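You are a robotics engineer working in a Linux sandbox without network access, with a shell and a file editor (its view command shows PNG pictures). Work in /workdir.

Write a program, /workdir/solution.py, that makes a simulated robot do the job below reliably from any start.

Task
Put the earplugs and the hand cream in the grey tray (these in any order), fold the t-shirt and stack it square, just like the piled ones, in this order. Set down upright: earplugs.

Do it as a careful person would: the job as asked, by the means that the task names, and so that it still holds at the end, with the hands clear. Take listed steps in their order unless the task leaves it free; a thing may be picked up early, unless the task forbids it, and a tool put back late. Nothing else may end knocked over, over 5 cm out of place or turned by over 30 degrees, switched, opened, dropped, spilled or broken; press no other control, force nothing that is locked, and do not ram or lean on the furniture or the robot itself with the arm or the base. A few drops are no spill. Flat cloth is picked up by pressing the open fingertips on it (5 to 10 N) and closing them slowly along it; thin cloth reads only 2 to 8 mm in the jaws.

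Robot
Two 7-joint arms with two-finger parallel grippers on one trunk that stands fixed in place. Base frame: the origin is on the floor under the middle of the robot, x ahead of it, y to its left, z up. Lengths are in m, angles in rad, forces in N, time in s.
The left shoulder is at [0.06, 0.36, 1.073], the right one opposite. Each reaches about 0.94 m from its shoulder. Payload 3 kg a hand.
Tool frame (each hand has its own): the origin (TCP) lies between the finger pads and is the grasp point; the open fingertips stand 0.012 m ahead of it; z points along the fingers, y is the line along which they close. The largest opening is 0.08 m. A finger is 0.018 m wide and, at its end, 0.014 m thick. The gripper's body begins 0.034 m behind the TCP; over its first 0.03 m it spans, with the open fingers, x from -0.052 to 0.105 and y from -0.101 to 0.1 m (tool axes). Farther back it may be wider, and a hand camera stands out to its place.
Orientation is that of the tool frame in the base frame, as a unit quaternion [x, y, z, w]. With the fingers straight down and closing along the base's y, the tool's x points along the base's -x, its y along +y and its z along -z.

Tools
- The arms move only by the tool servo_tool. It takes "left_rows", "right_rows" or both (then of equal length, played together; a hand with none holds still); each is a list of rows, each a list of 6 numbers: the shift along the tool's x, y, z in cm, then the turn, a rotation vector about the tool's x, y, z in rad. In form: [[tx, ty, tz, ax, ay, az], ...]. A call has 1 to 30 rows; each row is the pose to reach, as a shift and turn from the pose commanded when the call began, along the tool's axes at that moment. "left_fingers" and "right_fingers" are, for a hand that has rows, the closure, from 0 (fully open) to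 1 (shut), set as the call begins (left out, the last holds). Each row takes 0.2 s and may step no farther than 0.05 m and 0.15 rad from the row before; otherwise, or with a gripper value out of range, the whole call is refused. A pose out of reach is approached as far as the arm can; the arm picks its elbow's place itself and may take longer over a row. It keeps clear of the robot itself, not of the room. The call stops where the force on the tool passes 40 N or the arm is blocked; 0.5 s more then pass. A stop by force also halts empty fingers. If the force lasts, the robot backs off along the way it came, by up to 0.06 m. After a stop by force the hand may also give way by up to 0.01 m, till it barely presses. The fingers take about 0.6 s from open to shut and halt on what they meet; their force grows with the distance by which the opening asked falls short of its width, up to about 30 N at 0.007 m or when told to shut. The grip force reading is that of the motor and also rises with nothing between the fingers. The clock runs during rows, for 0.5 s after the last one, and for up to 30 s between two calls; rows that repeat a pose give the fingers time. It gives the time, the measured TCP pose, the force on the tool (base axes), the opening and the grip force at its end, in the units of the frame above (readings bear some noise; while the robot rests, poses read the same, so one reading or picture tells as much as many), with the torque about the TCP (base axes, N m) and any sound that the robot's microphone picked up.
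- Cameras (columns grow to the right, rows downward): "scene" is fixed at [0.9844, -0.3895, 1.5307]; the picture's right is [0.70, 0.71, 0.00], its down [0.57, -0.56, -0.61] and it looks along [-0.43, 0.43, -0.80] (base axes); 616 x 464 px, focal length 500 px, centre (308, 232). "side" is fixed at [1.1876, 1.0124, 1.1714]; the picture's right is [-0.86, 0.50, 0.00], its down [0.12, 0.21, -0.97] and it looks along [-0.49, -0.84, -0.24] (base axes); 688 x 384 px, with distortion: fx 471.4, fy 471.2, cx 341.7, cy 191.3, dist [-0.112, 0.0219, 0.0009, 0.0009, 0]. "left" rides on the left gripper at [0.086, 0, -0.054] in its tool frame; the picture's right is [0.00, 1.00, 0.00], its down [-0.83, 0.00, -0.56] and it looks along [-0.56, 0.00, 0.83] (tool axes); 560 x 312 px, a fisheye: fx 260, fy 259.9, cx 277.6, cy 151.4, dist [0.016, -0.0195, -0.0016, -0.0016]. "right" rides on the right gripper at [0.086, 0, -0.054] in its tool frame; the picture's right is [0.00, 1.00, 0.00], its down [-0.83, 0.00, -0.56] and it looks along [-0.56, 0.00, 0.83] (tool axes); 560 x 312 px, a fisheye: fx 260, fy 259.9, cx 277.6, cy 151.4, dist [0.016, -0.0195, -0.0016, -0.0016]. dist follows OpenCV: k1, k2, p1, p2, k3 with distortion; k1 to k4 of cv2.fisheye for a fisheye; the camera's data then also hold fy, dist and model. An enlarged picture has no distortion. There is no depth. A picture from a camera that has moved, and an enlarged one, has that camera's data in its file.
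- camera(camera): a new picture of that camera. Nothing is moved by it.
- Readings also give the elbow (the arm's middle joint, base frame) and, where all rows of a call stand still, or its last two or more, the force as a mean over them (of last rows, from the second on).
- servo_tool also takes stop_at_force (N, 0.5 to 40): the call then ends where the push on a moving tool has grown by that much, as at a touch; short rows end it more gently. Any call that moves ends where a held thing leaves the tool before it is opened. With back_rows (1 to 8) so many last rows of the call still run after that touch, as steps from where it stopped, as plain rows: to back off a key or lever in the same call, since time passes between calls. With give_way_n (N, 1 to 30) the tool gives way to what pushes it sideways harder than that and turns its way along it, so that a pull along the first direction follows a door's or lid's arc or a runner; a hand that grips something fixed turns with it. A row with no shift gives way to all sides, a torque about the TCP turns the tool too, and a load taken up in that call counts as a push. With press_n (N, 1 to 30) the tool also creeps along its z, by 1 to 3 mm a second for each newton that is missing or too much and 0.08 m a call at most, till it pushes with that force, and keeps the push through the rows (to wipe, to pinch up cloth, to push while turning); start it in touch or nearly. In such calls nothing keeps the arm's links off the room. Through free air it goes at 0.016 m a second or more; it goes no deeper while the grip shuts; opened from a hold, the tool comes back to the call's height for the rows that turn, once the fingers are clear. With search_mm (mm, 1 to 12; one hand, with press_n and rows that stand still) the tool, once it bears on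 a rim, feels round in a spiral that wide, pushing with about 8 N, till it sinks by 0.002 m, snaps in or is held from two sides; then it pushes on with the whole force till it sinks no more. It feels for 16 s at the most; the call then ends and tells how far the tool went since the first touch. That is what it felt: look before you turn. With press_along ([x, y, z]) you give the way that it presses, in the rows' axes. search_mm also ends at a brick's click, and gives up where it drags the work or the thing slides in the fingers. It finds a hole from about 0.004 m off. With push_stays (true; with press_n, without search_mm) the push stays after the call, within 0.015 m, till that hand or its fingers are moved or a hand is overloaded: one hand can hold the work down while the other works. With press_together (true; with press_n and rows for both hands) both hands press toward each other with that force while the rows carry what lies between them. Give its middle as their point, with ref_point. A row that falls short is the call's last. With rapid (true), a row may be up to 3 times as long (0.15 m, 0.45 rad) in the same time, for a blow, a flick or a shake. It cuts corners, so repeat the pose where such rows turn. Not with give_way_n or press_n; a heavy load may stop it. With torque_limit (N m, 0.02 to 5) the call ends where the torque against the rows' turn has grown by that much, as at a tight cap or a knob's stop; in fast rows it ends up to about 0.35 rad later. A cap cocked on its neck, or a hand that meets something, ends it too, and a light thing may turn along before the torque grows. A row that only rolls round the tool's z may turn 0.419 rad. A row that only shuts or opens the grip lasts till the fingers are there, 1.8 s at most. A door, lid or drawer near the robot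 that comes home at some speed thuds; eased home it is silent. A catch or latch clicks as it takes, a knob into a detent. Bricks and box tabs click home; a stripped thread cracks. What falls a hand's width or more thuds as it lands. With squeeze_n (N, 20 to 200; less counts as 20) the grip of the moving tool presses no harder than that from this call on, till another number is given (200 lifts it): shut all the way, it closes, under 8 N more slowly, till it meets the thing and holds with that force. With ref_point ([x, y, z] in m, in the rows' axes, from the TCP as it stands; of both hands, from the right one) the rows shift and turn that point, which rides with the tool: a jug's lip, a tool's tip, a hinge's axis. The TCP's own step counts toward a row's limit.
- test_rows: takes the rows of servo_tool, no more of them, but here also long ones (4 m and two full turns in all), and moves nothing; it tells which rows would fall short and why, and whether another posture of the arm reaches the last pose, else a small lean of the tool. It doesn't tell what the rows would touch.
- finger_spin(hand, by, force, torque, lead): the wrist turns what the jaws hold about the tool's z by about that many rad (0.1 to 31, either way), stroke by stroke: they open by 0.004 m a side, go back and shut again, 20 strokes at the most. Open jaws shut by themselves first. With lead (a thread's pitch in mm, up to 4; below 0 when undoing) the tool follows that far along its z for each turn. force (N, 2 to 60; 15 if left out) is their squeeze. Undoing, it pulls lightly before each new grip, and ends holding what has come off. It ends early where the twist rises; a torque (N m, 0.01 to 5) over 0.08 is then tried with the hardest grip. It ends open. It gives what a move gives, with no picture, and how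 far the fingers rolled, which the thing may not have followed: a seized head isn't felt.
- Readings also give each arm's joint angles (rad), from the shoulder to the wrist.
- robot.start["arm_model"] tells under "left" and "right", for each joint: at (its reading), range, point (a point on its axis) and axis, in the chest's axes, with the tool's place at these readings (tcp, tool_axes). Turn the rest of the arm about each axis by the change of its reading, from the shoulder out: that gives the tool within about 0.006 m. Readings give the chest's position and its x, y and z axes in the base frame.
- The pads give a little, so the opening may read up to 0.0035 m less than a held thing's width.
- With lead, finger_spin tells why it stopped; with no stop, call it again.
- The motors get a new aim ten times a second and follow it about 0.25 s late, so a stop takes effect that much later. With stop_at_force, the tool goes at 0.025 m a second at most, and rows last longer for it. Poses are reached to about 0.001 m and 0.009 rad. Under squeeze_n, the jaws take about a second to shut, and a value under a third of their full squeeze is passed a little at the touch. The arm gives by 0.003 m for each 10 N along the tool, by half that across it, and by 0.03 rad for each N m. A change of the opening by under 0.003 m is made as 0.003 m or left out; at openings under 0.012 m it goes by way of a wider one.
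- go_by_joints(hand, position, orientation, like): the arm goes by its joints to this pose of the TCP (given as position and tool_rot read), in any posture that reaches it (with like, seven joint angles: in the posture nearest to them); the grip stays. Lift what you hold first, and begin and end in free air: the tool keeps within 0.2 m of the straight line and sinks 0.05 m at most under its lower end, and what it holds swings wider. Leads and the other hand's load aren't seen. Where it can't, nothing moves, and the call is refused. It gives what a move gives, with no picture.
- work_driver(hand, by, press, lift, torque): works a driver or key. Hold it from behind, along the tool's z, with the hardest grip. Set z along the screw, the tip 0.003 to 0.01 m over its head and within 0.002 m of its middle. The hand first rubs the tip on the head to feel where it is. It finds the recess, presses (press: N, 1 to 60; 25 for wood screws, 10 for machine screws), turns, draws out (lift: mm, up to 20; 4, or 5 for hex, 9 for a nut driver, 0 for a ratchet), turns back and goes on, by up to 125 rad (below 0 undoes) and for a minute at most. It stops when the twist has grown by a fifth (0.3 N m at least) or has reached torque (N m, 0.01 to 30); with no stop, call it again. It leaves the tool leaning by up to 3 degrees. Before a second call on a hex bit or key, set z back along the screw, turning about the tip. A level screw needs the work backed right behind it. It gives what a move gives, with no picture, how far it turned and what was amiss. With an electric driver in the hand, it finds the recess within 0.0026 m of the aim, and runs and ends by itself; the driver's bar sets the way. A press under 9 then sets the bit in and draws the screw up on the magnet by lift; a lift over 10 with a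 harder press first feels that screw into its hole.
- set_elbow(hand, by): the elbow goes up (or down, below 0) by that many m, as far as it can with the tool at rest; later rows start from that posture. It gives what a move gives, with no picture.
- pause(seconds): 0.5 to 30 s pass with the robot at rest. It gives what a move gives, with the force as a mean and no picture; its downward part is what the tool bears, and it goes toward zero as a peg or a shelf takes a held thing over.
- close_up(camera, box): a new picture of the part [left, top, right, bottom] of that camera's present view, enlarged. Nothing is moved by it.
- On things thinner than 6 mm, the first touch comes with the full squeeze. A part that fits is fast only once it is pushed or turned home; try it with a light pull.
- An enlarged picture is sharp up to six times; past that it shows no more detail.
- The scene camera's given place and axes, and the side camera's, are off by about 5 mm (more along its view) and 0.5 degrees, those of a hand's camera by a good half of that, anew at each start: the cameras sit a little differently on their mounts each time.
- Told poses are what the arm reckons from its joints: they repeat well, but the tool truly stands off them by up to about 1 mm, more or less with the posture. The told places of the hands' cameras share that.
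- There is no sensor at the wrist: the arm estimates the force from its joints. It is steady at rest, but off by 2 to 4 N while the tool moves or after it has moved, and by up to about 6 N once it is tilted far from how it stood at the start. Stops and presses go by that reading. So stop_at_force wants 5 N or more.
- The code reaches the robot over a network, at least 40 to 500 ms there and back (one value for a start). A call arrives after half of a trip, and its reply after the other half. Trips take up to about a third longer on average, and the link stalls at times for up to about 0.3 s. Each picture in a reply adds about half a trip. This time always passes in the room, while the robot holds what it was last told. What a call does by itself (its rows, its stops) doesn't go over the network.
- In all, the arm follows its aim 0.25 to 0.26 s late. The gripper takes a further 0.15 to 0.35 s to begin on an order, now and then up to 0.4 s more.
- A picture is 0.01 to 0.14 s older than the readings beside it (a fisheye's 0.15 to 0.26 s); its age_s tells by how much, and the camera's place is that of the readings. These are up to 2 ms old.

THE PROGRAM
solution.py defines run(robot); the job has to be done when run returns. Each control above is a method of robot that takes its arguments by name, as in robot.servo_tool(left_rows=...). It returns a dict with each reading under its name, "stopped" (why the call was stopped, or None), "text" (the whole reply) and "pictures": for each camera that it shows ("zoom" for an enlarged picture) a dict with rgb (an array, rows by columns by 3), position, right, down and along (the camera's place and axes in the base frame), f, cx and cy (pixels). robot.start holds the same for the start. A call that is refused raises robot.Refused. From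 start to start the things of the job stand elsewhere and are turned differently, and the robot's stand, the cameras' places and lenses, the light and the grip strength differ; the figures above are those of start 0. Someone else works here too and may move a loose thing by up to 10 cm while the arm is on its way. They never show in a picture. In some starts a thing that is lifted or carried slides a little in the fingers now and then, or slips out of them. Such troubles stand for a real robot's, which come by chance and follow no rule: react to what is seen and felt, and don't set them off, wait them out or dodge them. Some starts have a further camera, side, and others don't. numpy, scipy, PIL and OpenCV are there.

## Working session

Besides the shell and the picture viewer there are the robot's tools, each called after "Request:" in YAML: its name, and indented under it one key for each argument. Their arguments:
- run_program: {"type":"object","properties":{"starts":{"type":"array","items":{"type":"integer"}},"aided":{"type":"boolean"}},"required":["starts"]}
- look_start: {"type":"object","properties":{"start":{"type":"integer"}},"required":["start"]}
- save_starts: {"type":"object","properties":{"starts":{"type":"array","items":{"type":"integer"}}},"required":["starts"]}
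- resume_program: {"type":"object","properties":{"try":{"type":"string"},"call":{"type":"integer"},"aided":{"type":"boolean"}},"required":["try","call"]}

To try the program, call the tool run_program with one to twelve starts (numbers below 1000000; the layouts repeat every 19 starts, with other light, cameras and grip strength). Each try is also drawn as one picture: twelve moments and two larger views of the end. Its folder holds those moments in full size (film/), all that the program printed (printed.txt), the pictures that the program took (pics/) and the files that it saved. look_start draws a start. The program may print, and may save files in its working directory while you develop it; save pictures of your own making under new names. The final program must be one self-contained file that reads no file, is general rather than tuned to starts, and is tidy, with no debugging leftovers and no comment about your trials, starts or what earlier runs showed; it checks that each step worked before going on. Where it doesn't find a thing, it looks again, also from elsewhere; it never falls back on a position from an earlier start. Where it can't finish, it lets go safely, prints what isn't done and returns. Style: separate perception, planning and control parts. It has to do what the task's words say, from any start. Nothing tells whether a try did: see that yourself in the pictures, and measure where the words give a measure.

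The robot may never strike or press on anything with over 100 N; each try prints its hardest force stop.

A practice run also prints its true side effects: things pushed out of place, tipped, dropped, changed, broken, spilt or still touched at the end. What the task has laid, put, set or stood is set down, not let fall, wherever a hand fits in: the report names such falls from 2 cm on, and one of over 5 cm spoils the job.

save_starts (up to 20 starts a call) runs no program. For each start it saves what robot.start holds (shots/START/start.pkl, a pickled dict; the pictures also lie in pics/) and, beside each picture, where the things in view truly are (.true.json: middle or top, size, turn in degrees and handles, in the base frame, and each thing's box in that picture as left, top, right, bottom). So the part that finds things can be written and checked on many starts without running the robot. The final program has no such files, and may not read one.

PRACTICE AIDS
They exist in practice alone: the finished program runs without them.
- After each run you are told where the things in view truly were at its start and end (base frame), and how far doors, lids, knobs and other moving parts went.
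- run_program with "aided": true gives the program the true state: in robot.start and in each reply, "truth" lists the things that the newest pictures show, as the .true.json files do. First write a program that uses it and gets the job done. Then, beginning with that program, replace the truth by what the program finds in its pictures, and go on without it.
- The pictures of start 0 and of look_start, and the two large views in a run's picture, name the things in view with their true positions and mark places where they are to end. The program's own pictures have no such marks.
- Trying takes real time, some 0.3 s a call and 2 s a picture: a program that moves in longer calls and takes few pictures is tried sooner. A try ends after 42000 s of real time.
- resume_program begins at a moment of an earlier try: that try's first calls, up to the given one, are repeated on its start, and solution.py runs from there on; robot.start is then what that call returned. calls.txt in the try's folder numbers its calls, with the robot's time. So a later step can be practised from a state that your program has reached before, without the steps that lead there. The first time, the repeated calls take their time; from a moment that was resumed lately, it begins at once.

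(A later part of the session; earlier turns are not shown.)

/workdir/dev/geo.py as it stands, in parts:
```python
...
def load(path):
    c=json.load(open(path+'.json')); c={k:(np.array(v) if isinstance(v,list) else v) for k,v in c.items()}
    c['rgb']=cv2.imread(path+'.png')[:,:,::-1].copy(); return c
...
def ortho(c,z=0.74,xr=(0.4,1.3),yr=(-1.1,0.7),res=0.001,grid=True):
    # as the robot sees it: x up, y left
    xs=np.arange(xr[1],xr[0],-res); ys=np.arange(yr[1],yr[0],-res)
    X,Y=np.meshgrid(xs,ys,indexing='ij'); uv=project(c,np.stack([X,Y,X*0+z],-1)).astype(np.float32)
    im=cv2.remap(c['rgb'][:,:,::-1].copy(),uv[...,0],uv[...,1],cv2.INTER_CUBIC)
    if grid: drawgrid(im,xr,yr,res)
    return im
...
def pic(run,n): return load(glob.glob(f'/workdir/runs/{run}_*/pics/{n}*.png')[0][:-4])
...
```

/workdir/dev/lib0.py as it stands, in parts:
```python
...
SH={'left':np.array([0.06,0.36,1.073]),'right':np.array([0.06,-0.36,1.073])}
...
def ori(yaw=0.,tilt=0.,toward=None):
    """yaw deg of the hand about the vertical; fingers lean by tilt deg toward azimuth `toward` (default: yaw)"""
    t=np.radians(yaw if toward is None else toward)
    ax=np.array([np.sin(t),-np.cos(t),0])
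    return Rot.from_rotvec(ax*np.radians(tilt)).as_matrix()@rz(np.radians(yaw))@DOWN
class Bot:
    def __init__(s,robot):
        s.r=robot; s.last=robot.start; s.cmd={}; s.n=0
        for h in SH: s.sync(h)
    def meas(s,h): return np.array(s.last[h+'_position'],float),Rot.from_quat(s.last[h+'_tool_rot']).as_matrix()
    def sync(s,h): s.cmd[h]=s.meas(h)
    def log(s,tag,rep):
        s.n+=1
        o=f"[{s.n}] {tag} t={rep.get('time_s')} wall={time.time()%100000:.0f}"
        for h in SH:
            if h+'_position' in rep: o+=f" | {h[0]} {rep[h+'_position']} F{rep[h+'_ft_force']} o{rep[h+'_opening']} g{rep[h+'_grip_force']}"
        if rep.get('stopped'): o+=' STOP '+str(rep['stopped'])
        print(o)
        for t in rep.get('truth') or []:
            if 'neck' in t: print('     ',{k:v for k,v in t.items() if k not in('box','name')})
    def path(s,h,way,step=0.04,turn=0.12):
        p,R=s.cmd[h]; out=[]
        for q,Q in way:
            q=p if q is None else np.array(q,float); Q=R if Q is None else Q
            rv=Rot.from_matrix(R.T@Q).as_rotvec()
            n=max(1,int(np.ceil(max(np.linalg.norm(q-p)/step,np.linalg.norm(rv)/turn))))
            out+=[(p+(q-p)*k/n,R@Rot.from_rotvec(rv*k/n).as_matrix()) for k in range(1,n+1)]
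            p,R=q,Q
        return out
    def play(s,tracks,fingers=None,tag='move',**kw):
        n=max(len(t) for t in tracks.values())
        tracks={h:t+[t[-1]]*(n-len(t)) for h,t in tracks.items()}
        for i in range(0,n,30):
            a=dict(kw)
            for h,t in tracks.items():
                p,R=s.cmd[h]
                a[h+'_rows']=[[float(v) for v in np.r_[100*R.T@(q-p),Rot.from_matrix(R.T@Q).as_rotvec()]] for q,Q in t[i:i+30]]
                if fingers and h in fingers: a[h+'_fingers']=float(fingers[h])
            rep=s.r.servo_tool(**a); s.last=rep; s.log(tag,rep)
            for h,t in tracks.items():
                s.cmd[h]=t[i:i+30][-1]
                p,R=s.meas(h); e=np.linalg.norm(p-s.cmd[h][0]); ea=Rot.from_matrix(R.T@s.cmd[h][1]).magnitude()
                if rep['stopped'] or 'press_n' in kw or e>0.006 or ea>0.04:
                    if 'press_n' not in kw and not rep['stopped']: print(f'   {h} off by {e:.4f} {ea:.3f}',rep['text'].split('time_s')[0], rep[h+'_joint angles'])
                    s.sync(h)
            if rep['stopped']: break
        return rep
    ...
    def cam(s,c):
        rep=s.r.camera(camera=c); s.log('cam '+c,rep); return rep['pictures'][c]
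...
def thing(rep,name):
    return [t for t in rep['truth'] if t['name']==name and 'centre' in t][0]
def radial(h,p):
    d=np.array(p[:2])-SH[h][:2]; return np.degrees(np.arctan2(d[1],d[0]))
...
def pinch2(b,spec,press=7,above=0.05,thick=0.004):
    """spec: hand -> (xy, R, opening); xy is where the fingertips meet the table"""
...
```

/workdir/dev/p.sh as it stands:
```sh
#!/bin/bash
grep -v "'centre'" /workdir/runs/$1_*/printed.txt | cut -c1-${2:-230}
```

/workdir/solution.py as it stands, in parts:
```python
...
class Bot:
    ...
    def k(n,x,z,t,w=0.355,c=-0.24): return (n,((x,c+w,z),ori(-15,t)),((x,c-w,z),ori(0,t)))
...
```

View /workdir/v/o.png

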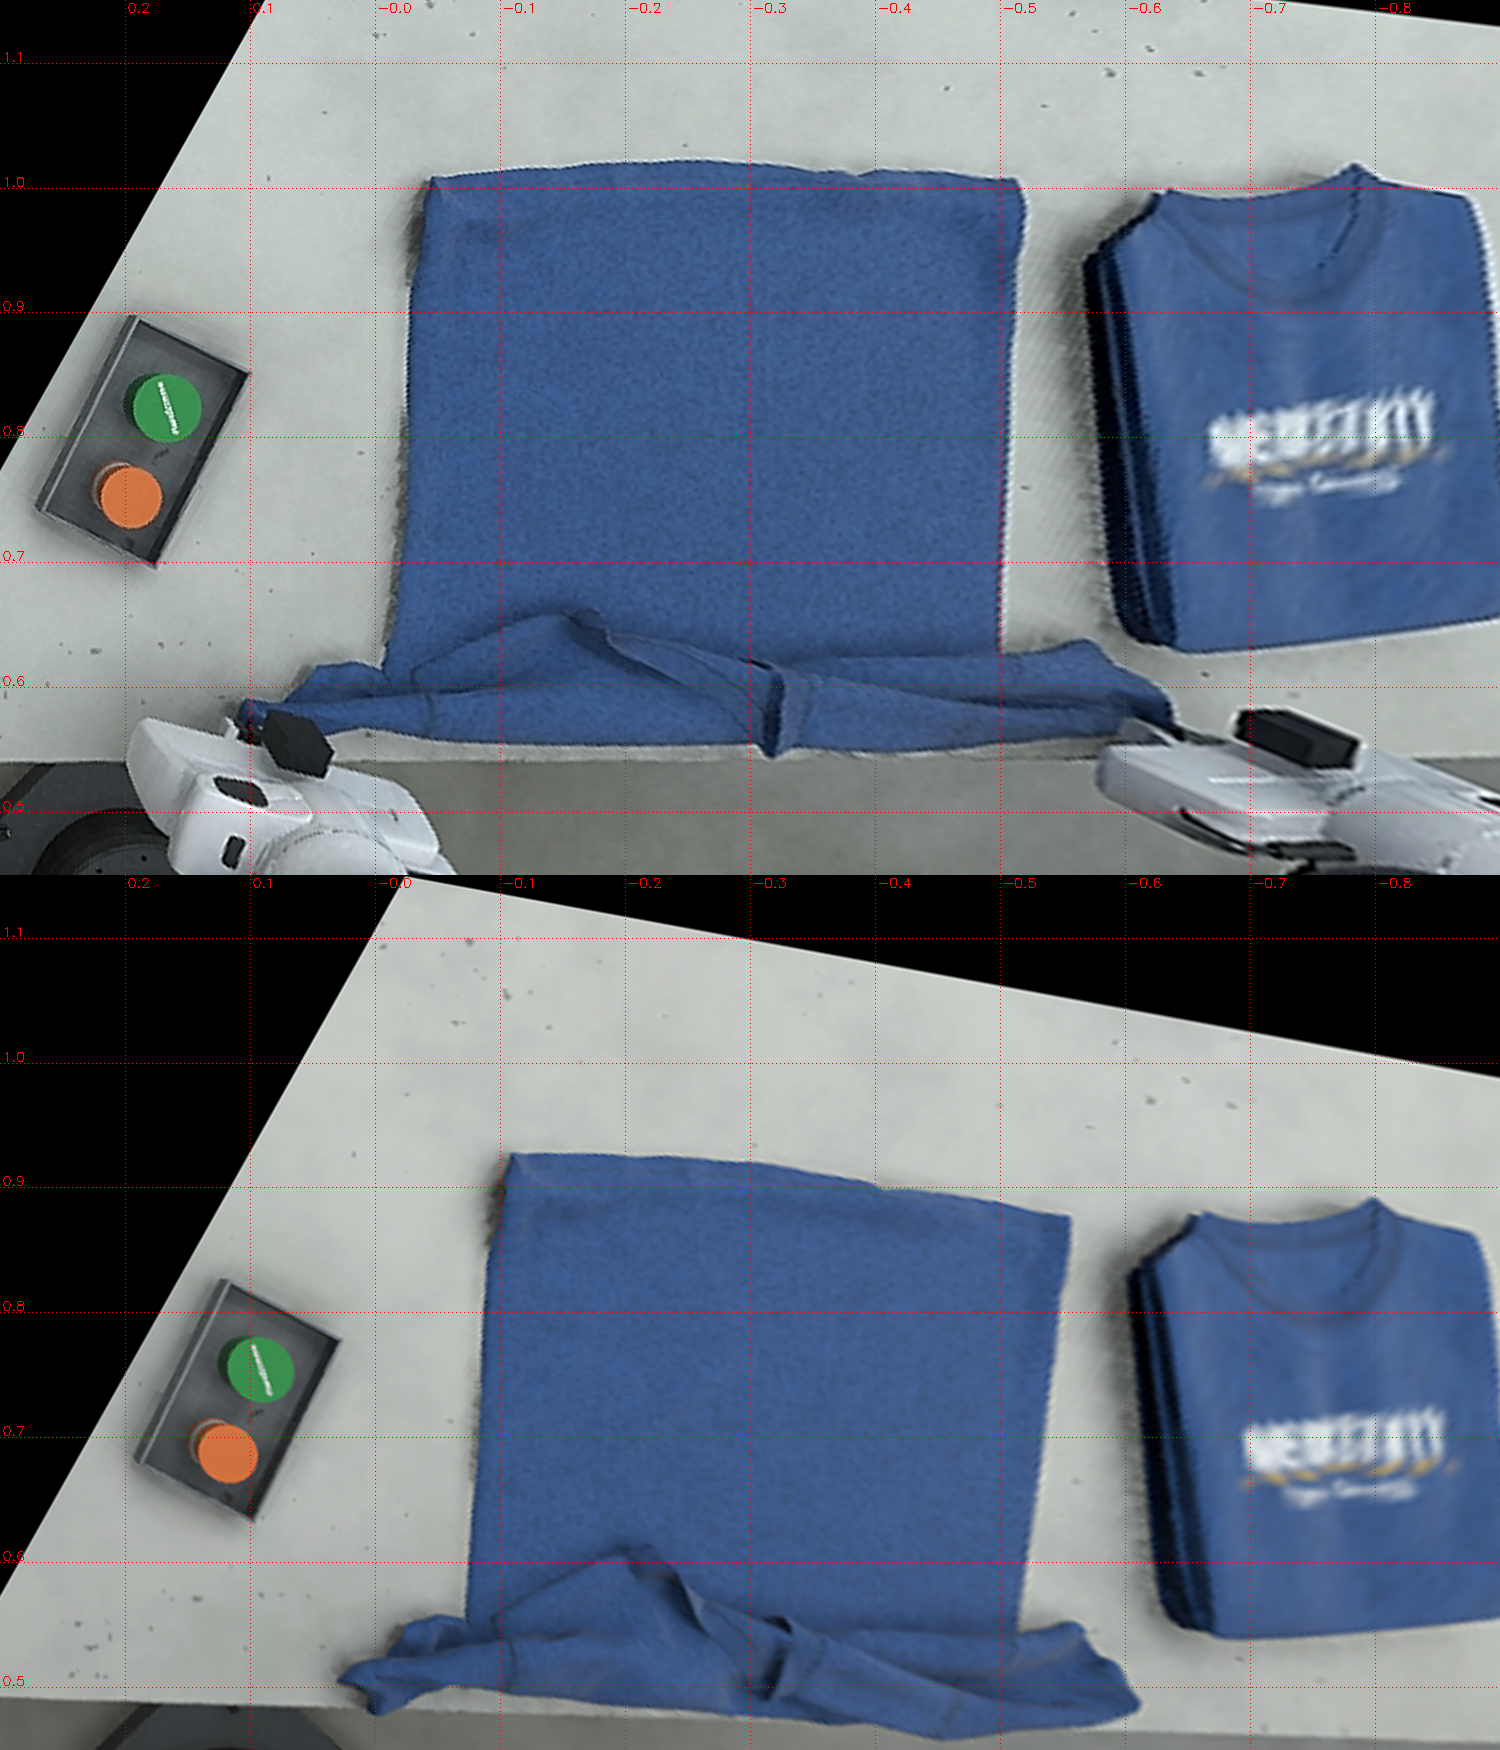

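View /workdir/runs/008_start3/film.png

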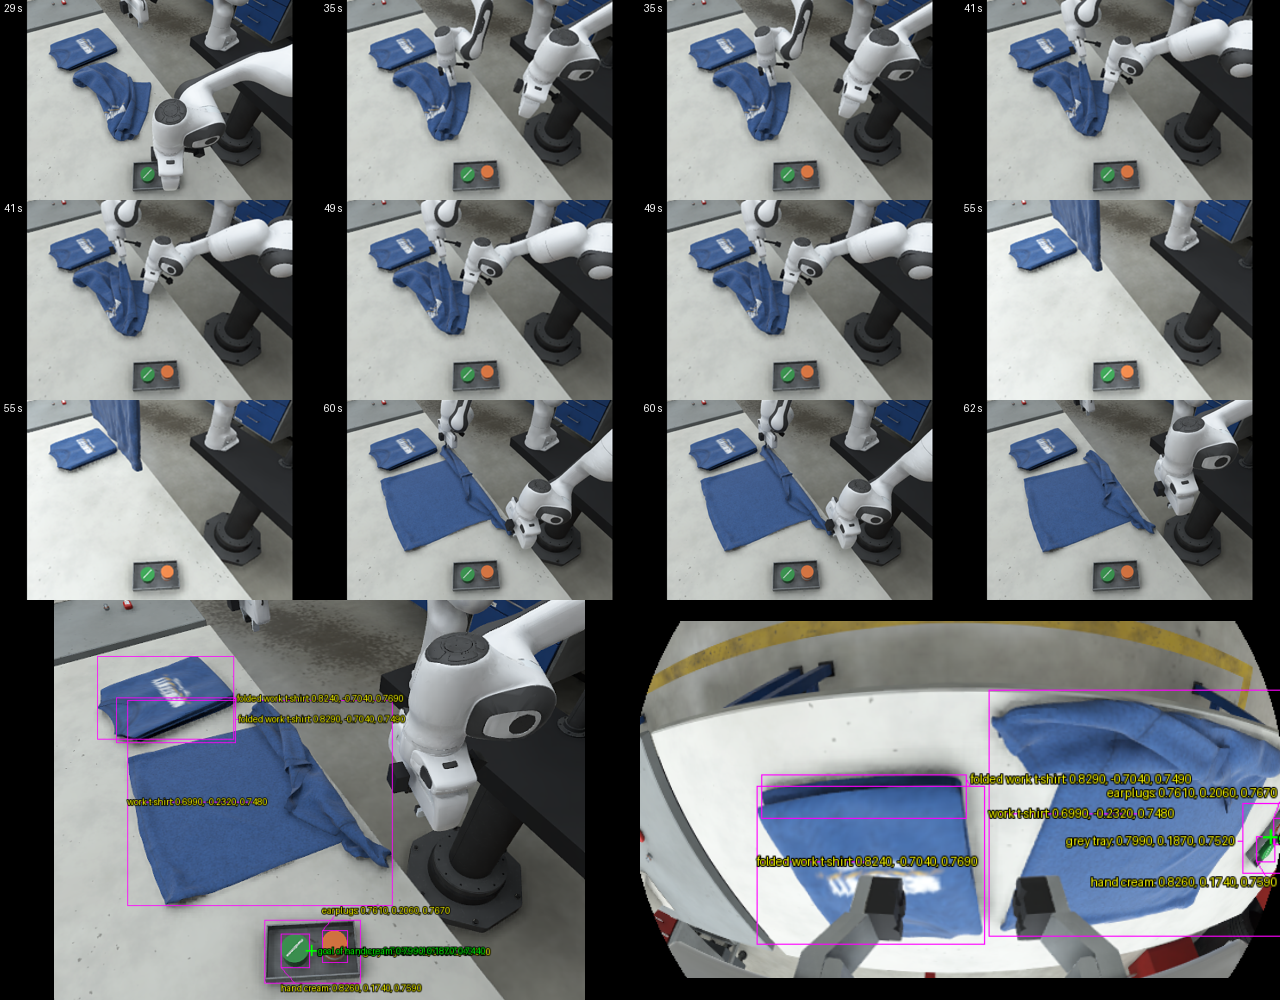

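```bash
cd /workdir; cat >> dev/lib0.py <<'E'
def wrist_dist(h,p,tilt):
    d=np.array(p,float)-SH[h]; r=np.hypot(d[0],d[1]); t=np.radians(tilt)
    return np.hypot(r-0.2104*np.sin(t)-0.088*np.cos(t), d[2]+0.2104*np.cos(t)-0.088*np.sin(t))
def need_tilt(h,p,lo=0,lim=0.69):
    ts=np.arange(lo,100,1.); w=wrist_dist(h,p,ts); ok=np.nonzero(w<=lim)[0]
    if w.min()>0.716: print('   UNREACHABLE',h,np.round(p,3),round(w.min(),3))
    return ts[ok[0]] if len(ok) else ts[np.argmin(np.abs(w-w.min()-0.002)+(ts>ts[np.argmin(w)]))]
def auto(h,p,yaw=None,lo=0,lim=0.69):
    a=radial(h,p); return ori(a if yaw is None else yaw,need_tilt(h,p,lo,lim),a)
def ease(n,kind):
    s=np.arange(1,n+1)/n
    return {'l':s,'s':0.5-0.5*np.cos(np.pi*s),'i':1-np.cos(np.pi*s/2),'o':np.sin(np.pi*s/2)}[kind]
def keys2(b,keys):
    """keys: (rows, kind, {hand:(p,R)})"""
    hs=list(keys[0][2]); cur=dict(b.cmd); tr={h:[] for h in hs}
    for n,kind,w in keys:
        for h in hs:
            q,Q=w[h]; p,R=cur[h]; q=p if q is None else np.array(q,float); Q=R if Q is None else Q
            rv=Rot.from_matrix(R.T@Q).as_rotvec(); cur[h]=(q,Q)
            tr[h]+=[(p+(q-p)*s,R@Rot.from_rotvec(rv*s).as_matrix()) for s in ease(n,kind)]
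    return tr
def fly(b,keys,fingers=None,**kw):
    tr=keys2(b,keys); fast=False
    for h,t in tr.items():
        t=[b.cmd[h]]+t
        for (p,R),(q,Q) in zip(t,t[1:]):
            fast|=np.linalg.norm(q-p)>0.0495 or Rot.from_matrix(R.T@Q).magnitude()>0.148
    if fast: kw['rapid']=True
    return b.play(tr,fingers,**kw)
def bar(x,z,w,c,lo=0,yl=None,yr=None):
    l,r=(x,c+w,z),(x,c-w,z)
    return {'left':(l,auto('left',l,yl,lo)),'right':(r,auto('right',r,yr,lo))}
def truth(b,cam='scene'):
    rep=b.r.camera(camera=cam); b.log('cam '+cam,rep); return thing(rep,'work t-shirt')
def release(b,hands,opening=0.03,up=0.07):
    return fly(b,[(3,'l',{h:(None,None) for h in hands}),(2,'l',{h:(b.cmd[h][0]+[0,0,up],None) for h in hands})],{h:1-opening/0.08 for h in hands},tag='release')
E
cat > dev/e7.py <<'E'
def run(robot):
    b=Bot(robot)
    c=-0.235
    fly(b,[(7,'s',bar(0.82,1.27,0.355,c,50)),(2,'l',bar(0.82,1.27,0.355,c,50)),(7,'i',bar(0.58,1.0,0.35,c,30)),(2,'l',bar(0.56,0.92,0.34,c,25)),(4,'o',bar(0.64,0.79,0.29,c,15))])
    release(b,SH,up=0.1)
    t=truth(b)
    K=sorted([np.array(k[:2]) for k in t['own_corners'][:2]],key=lambda k:-k[1])
    L=K[0]+[-0.012,-0.02]; R=K[1]+[-0.012,0.02]
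    pinch2(b,{'left':(L,auto('left',[*L,0.756],lim=0.705),0.03),'right':(R,auto('right',[*R,0.756],lim=0.705),0.03)})
    b.cam('left'); b.cam('right')
    w=np.linalg.norm(L-R)/2-0.005; c=-0.23
    fly(b,[(6,'i',bar(0.72,1.1,w,c,30)),(6,'o',bar(0.68,1.48,w,c,60)),(3,'l',bar(0.68,1.48,w,c,60))])
    truth(b); b.cam('side')
    fly(b,[(4,'s',bar(0.84,1.44,w,c,60)),(6,'l',bar(0.62,1.15,w,c,35)),(4,'l',bar(0.76,0.98,w,c,25)),(6,'o',bar(0.565,0.765,w,c,10))])
    release(b,SH,up=0.1)
    fly(b,[(5,'s',{'left':((0.62,0.0,1.12),ori(0,0)),'right':((0.62,-0.4,1.12),ori(0,0))})],{'left':0,'right':0})
    b.cam('scene'); b.cam('left'); b.cam('right')
E
cat dev/lib0.py dev/e7.py > solution.py
```

```text
(no output)
```

Request:
resume_program:
  try: "007_start3"
  call: 25
  aided: true

```text
start 3: the program crashed; ended at 81 s after 14 calls; force stops 0; side effects: none; picture: runs/009_start3/film.png
truly, at the start (base frame, m): earplugs middle [0.603, -0.047, 0.763], turned -114.0 degrees; grey tray top [0.799, 0.187, 0.744], turned -117.0 degrees; hand cream middle [0.71, 0.01, 0.755], turned 18.0 degrees; work t-shirt middle [0.79, -0.291, 0.757], its own corners (two of the hem, then the upper outer ends) [[0.758, -0.438, 0.742], [0.78, -0.432, 0.741], [0.596, -0.231, 0.741], [0.687, -0.324, 0.746]], the middle of its top edge [0.854, -0.038, 0.746], 32% lying open; grey tray middle [0.799, 0.187, 0.752], turned -117.0 degrees
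truly, at the end (base frame, m): earplugs middle [0.761, 0.206, 0.767], turned -114.0 degrees; grey tray top [0.799, 0.187, 0.744], turned -117.0 degrees; hand cream middle [0.826, 0.174, 0.759], turned 18.0 degrees; work t-shirt middle [0.867, -0.218, 0.766], its own corners (two of the hem, then the upper outer ends) [[1.016, -0.395, 0.742], [0.91, -0.045, 0.742], [0.884, -0.008, 0.741], [0.895, -0.432, 0.746]], the middle of its top edge [0.883, -0.186, 0.742], 22% lying open
5, -0.491, 0.953]], 'top_z': 1.506, 'own_corners': [[0.698, -0.43, 1.491], [0.72, -0.066, 1.435], [0.686, -0.034, 0.938], [0.697, -0.435, 0.957]], 'lies_open': 0.13, 'neck': [0.675, -0.212, 0.832]}
   UNREACHABLE left [ 0.84  -0.044  1.44 ] 0.724
[12] move t=77.8 wall=49319 | l [0.8234, -0.044, 1.4431] F[-0.9, 0.8, -4.4] o0.0038 g7.3 | r [0.843, -0.4172, 1.4351] F[-0.8, 0.0, -0.2] o0.0038 g35.0
      {'centre': [0.822, -0.216, 1.111], 'corners': [[0.869, -0.427, 1.445], [0.813, 0.007, 0.982], [0.719, -0.04, 0.91], [0.812, -0.48, 0.901]], 'top_z': 1.473, 'own_corners': [[0.858, -0.429, 1.45], [0.866, -0.064, 1.413], [0.799, -0.02, 0.906], [0.83, -0.423, 0.916]], 'lies_open': 0.14, 'neck': [0.805, -0.196, 0.798]}
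   left off by 0.7257 1.240  [0.457, 0.899, 0.106, 0.391, -0.112, 0.452, 0.021]
   right off by 0.7255 0.864  [-0.162, 0.368, 0.124, 1.091, -0.084, 0.648, 0.045]
[13] release t=80.8 wall=49365 | l [0.8227, -0.0433, 1.4451] F[0.7, 0.7, -3.5] o0.0298 g0.1 | r [0.8432, -0.4176, 1.4852] F[-0.5, 0.1, 1.2] o0.0298 g0.1
      {'centre': [0.867, -0.218, 0.766], 'corners': [[1.026, -0.402, 0.742], [0.865, 0.016, 0.757], [0.807, 0.008, 0.741], [0.846, -0.458, 0.747]], 'top_z': 0.831, 'own_corners': [[1.016, -0.395, 0.742], [0.91, -0.045, 0.742], [0.884, -0.008, 0.741], [0.895, -0.432, 0.746]], 'lies_open': 0.22, 'neck': [0.883, -0.186, 0.742]}
   left off by 0.0980 0.003  [0.457, 0.885, 0.103, 0.414, -0.106, 0.447, 0.021]
   right off by 0.0499 0.010  [-0.136, 0.529, 0.126, 0.691, -0.089, 0.885, 0.023]
Traceback (most recent call last):
  File "solution.py", line 172, in run
    fly(b,[(5,'s',{'left':((0.62,0.0,1.12),ori(0,0)),'right':((0.62,-0.4,1.12),ori(0,0))})],{'left':0,'right':0})
    ~~~^^^^^^^^^^^^^^^^^^^^^^^^^^^^^^^^^^^^^^^^^^^^^^^^^^^^^^^^^^^^^^^^^^^^^^^^^^^^^^^^^^^^^^^^^^^^^^^^^^^^^^^^^^
  File "solution.py", line 149, in fly
    return b.play(tr,fingers,**kw)
           ~~~~~~^^^^^^^^^^^^^^^^^
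  File "solution.py", line 45, in play
    rep=s.r.servo_tool(**a); s.last=rep; s.log(tag,rep)
Refused: row 3 steps farther than a row can; nothing moved
```

```bash
cd /workdir; dev/p.sh 009 ; dev/m.py 009 3
```

```text
[1] move t=59.9 wall=49158 | l [0.6407, 0.0552, 0.7909] F[0.4, 0.2, 0.5] o0.0032 g35.0 | r [0.6412, -0.5237, 0.7892] F[0.4, 0.1, 0.3] o0.0032 g35.1
[2] release t=62.0 wall=49177 | l [0.6406, 0.0555, 0.8909] F[1.0, -0.4, -1.9] o0.0301 g0.0 | r [0.6414, -0.5241, 0.8901] F[0.1, -0.1, 0.1] o0.0304 g0.1
[3] cam scene t=None wall=49178
[4] approach t=64.4 wall=49188 | l [0.7848, -0.0937, 0.7602] F[0.7, 0.6, 1.7] o0.0301 g0.1 | r [0.7874, -0.4794, 0.7565] F[0.8, -0.1, 1.5] o0.0304 g0.1
[5] press t=65.5 wall=49198 | l [0.7866, -0.0948, 0.7595] F[-0.9, 1.9, 4.0] o0.0301 g0.0 | r [0.7877, -0.4795, 0.7543] F[-0.2, 0.6, 6.2] o0.0304 g0.1
[6] close t=71.5 wall=49254 | l [0.788, -0.096, 0.7592] F[-0.1, 2.3, 7.0] o0.0038 g8.2 | r [0.7884, -0.4793, 0.7544] F[1.9, 2.0, 7.2] o0.0038 g35.3
[7] cam left t=None wall=49256
[8] cam right t=None wall=49257
[9] move t=75.2 wall=49288 | l [0.6844, -0.0456, 1.4749] F[1.9, 0.7, -3.5] o0.0035 g7.1 | r [0.6832, -0.4175, 1.4761] F[0.0, 1.4, 0.0] o0.0038 g34.7
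   left off by 0.0069 0.008  [0.419, 0.246, 0.197, 1.166, -0.091, 0.693, 0.047]
[10] cam scene t=None wall=49290
[11] cam side t=None wall=49291
   UNREACHABLE left [ 0.84  -0.044  1.44 ] 0.724
[12] move t=77.8 wall=49319 | l [0.8234, -0.044, 1.4431] F[-0.9, 0.8, -4.4] o0.0038 g7.3 | r [0.843, -0.4172, 1.4351] F[-0.8, 0.0, -0.2] o0.0038 g35.0
   left off by 0.7257 1.240  [0.457, 0.899, 0.106, 0.391, -0.112, 0.452, 0.021]
   right off by 0.7255 0.864  [-0.162, 0.368, 0.124, 1.091, -0.084, 0.648, 0.045]
[13] release t=80.8 wall=49365 | l [0.8227, -0.0433, 1.4451] F[0.7, 0.7, -3.5] o0.0298 g0.1 | r [0.8432, -0.4176, 1.4852] F[-0.5, 0.1, 1.2] o0.0298 g0.1
   left off by 0.0980 0.003  [0.457, 0.885, 0.103, 0.414, -0.106, 0.447, 0.021]
   right off by 0.0499 0.010  [-0.136, 0.529, 0.126, 0.691, -0.089, 0.885, 0.023]
Traceback (most recent call last):
  File "solution.py", line 172, in run
    fly(b,[(5,'s',{'left':((0.62,0.0,1.12),ori(0,0)),'right':((0.62,-0.4,1.12),ori(0,0))})],{'left':0,'right':0})
    ~~~^^^^^^^^^^^^^^^^^^^^^^^^^^^^^^^^^^^^^^^^^^^^^^^^^^^^^^^^^^^^^^^^^^^^^^^^^^^^^^^^^^^^^^^^^^^^^^^^^^^^^^^^^^
  File "solution.py", line 149, in fly
    return b.play(tr,fingers,**kw)
           ~~~~~~^^^^^^^^^^^^^^^^^
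  File "solution.py", line 45, in play
    rep=s.r.servo_tool(**a); s.last=rep; s.log(tag,rep)
Refused: row 3 steps farther than a row can; nothing moved
5
```

View /workdir/v/m.png

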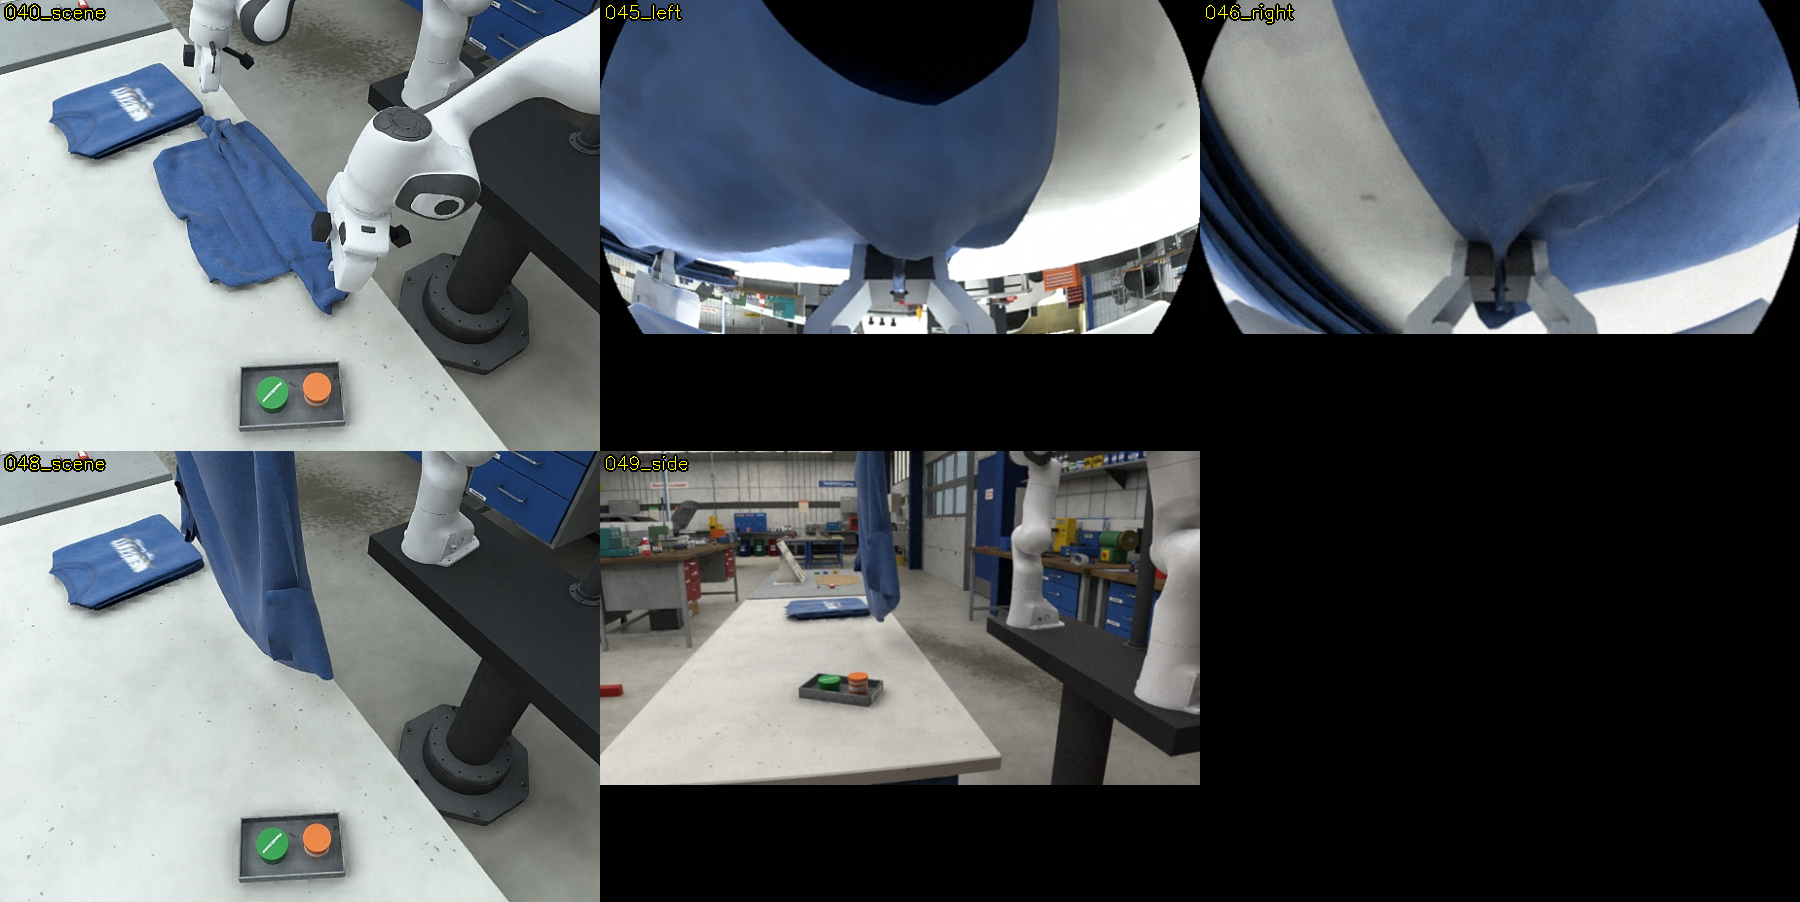

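```bash
cd /workdir/dev; cat > mock.py <<'E'
"""Kinematic dry run: follows rows with a numeric IK, flags reach, row limits and low gripper bodies."""
import numpy as np, pickle, sys, runpy
from scipy.spatial.transform import Rotation as Rot
class Refused(Exception): pass
class Kin:
    def __init__(s,m):
        s.at=np.array(m['at']); s.pt=np.array(m['point'])+[0,0,1.073]; s.ax=np.array(m['axis']); s.ax/=np.linalg.norm(s.ax,axis=1)[:,None]
        s.tcp=np.array(m['tcp'])+[0,0,1.073]; s.R=np.array(m['tool_axes']).T; s.rng=np.array(m['range'])
    def fk(s,q):
        R=np.eye(3); t=np.zeros(3); P=[]; A=[]
        for i in range(7):
            P.append(R@s.pt[i]+t); A.append(R@s.ax[i])
            Q=Rot.from_rotvec(s.ax[i]*(q[i]-s.at[i])).as_matrix()
            t=R@(s.pt[i]-Q@s.pt[i])+t; R=R@Q
        p=R@s.tcp+t; P=np.array(P); A=np.array(A)
        return p,R@s.R,np.vstack([np.cross(A,p-P).T,A.T]),P
    def ik(s,q,p,R):
        q=q.copy()
        for it in range(60):
            a,B,J,_=s.fk(q); e=np.r_[p-a,0.3*Rot.from_matrix(R@B.T).as_rotvec()]; J=J*np.r_[1,1,1,.3,.3,.3][:,None]
            if np.abs(e).max()<2e-4: break
            for _ in range(3):
                dq=J.T@np.linalg.solve(J@J.T+1e-4*np.eye(6),e)
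                bad=((q+dq<s.rng[:,0])|(q+dq>s.rng[:,1]))&(np.abs(J).sum(0)>0)
                if not bad.any(): break
                J=J*~bad
            q=np.clip(q+dq*min(1,0.3/max(np.abs(dq).max(),1e-9)),s.rng[:,0],s.rng[:,1])
        a,B,_,_=s.fk(q)
        return q,np.linalg.norm(p-a),Rot.from_matrix(R@B.T).magnitude()
BODY=np.array([[x,y,z] for x,ys in((-0.03,(-.1,.1)),(0.03,(-.1,.1)),(-0.052,(-.02,.02)),(0.105,(-.02,.02))) for y in ys for z in(-0.034,-0.064)])
class Mock:
    Refused=Refused
    def __init__(s,start=3,poses=None,truth=None,verbose=True):
        s.start=pickle.load(open(f'/workdir/shots/{start}/start.pkl','rb')); s.truth=truth; s.t=0; s.n=0; s.verbose=verbose
        s.k={h:Kin(s.start['arm_model'][h]) for h in('left','right')}; s.q={h:s.k[h].at.copy() for h in s.k}
        s.pose={h:s.k[h].fk(s.q[h])[:2] for h in s.k}; s.open={h:0.08 for h in s.k}
        for h,(p,R) in (poses or {}).items():
            p0,R0=s.pose[h]; rv=Rot.from_matrix(R0.T@R).as_rotvec()
            for k in np.linspace(0,1,20): s.q[h]=s.k[h].ik(s.q[h],p0+(np.array(p)-p0)*k,R0@Rot.from_rotvec(rv*k).as_matrix())[0]
            s.pose[h]=(np.array(p,float),R)
        s.start=dict(s.start,**{k:v for k,v in s.reply().items() if k!='pictures'}); s.pics=s.start['pictures']
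    def reply(s):
        r={'stopped':None,'text':'time_s','time_s':round(s.t,1),'pictures':{},'truth':s.truth}
        for h,(p,R) in s.pose.items():
            r.update({h+'_position':list(np.round(p,4)),h+'_tool_rot':list(Rot.from_matrix(R).as_quat()),h+'_ft_force':[0,0,0],h+'_opening':s.open[h],h+'_grip_force':30,h+'_joint angles':list(np.round(s.q[h],3))})
        return r
    def servo_tool(s,**a):
        s.n+=1; k=3 if a.get('rapid') else 1; n=max(len(a.get(h+'_rows',[])) for h in s.k); base=dict(s.pose); warn={}
        assert 1<=n<=30
        for i in range(n):
            for h in s.k:
                if h+'_rows' not in a: continue
                r=np.array(a[h+'_rows'][i]); p0,R0=base[h]; p=p0+R0@r[:3]/100; R=R0@Rot.from_rotvec(r[3:]).as_matrix()
                d=np.linalg.norm(p-s.pose[h][0]); an=Rot.from_matrix(s.pose[h][1].T@R).magnitude()
                if d>0.05*k or an>0.15*k: raise Refused(f'call {s.n} {h} row {i+1} step {d:.3f} {an:.3f}')
                q,e,ea=s.k[h].ik(s.q[h],p,R)
                if e>0.002 or ea>0.01: warn[h+' short']=f'row {i+1} {np.round(p,3)} by {e:.3f} {ea:.3f} q={np.round(q,2)}'
                elif np.abs(q-s.q[h]).max()>0.42: warn[h+' fast']=f'row {i+1} dq={np.round(q-s.q[h],2)}'
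                elif np.minimum(q-s.k[h].rng[:,0],s.k[h].rng[:,1]-q).min()<0.05: warn[h+' limit']=f'row {i+1} q={np.round(q,2)}'
                B=p+BODY@R.T; B=B[B[:,0]>0.54]
                if len(B) and B[:,2].min()<0.755: warn[h+' low']=f'row {i+1} {np.round(B[B[:,2].argmin()],3)}'
                s.q[h]=q; s.pose[h]=(p,R)
            Bl,Br=[np.vstack([s.pose[h][0]+BODY@s.pose[h][1].T,s.k[h].fk(s.q[h])[3][4:]]) for h in s.k]
            d=np.linalg.norm(Bl[:,None]-Br[None],axis=2).min()
            if d<0.09: warn['close']=f'row {i+1} {d:.3f}'
        for h in s.k:
            if h+'_fingers' in a: s.open[h]=max(0.08*(1-a[h+'_fingers']),0.0035)
        s.t+=0.2*n+0.7
        for w,v in warn.items(): print(f'MOCK call {s.n}: {w}: {v}')
        return s.reply()
    def camera(s,camera): return dict(s.reply(),pictures={camera:s.pics[camera]})
    def close_up(s,camera,box): return dict(s.reply(),pictures={'zoom':s.pics[camera]})
    def pause(s,seconds): s.t+=seconds; return s.reply()
E
python3 - <<'E'
import re
s=open('lib0.py').read()
a=s.index('    def log(s,tag,rep):'); b=s.index('    def path(s,h,way')
s=s[:a]+'''    def log(s,tag,rep):
        s.n+=1; f=lambda v,n=3:','.join(f'{x:.{n}f}' for x in v)
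        o=f"[{s.n}] {tag} t={rep.get('time_s')} w={time.time()%100000:.0f}"
        for h in SH:
            if h+'_position' in rep: o+=f" | {h[0]} {f(rep[h+'_position'])} F{f(rep[h+'_ft_force'],0)} o{rep[h+'_opening']*1000:.1f} g{rep[h+'_grip_force']:.0f}"
        if rep.get('stopped'): o+=' STOP '+str(rep['stopped'])[:90]
        for t in rep.get('truth') or []:
            if 'neck' in t and not(tag.startswith(('cam','zoom')) and s.tag.startswith(('cam','zoom'))): o+=f"\\n      T hem {f(t['own_corners'][0])} {f(t['own_corners'][1])} cuff {f(t['own_corners'][2])} {f(t['own_corners'][3])} neck {f(t['neck'])} top {t['top_z']} open {t['lies_open']}"
        s.tag=tag; LOG(o)
'''+s[b:]
s=s.replace("s.n=0\n","s.n=0; s.tag=''\n",1).replace("class Bot:","def LOG(*a):\n    with open('log.txt','a') as f: print(*a,file=f)\nclass Bot:")
s=s.replace("print(f'   {h} off by {e:.4f} {ea:.3f}',rep['text'].split('time_s')[0], rep[h+'_joint angles'])\n","LOG(f'   {h} off by {e:.4f} {ea:.3f}', rep[h+'_joint angles'],rep['text'].split('chest axes')[-1].split('\\n',1)[-1][:300])\n                    if e>0.03 and not rep['stopped']: raise RuntimeError('fell short')\n")
s=s.replace("e>0.006 or ea>0.04","e>0.012 or ea>0.06")
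open('lib0.py','w').write(s)
E
cat > p.sh <<'E'
#!/bin/bash
d=$(ls -d /workdir/runs/$1_*); cat $(find $d -name log.txt) | cut -c1-${2:-200}; tail -3 $d/printed.txt
E
cat > o.py <<'E'
#!/usr/bin/env python3
# o.py run pic[,z] ... : top-down views
import sys,os; sys.path.insert(0,'/workdir/dev')
from geo import *
xr=eval(os.environ.get('X','0.45,1.1')); yr=eval(os.environ.get('Y','-0.9,0.25')); res=float(os.environ.get('R',0.001))
ims=[ortho(pic(sys.argv[1],a.split(',')[0]),z=float((a+',0.742').split(',')[1]),xr=xr,yr=yr,res=res) for a in sys.argv[2:]]
cv2.imwrite('/workdir/v/o.png',np.hstack(ims) if os.environ.get('H') else np.vstack(ims))
E
chmod +x o.py; ./o.py 009 040; grep -A1 -E "^\[(1|2|9)\]" ../runs/009_start3/printed.txt | grep -o "'own.*"
```

```text
'own_corners': [[0.797, -0.5, 0.746], [0.799, -0.078, 0.741], [0.639, 0.055, 0.776], [0.655, -0.522, 0.763]], 'lies_open': 0.44, 'neck': [0.616, -0.225, 0.746]}
'own_corners': [[0.797, -0.5, 0.746], [0.799, -0.078, 0.741], [0.654, 0.084, 0.744], [0.644, -0.544, 0.753]], 'lies_open': 0.45, 'neck': [0.616, -0.225, 0.746]}
'own_corners': [[0.698, -0.43, 1.491], [0.72, -0.065, 1.435], [0.684, -0.032, 0.938], [0.692, -0.436, 0.957]], 'lies_open': 0.13, 'neck': [0.678, -0.212, 0.832]}
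```

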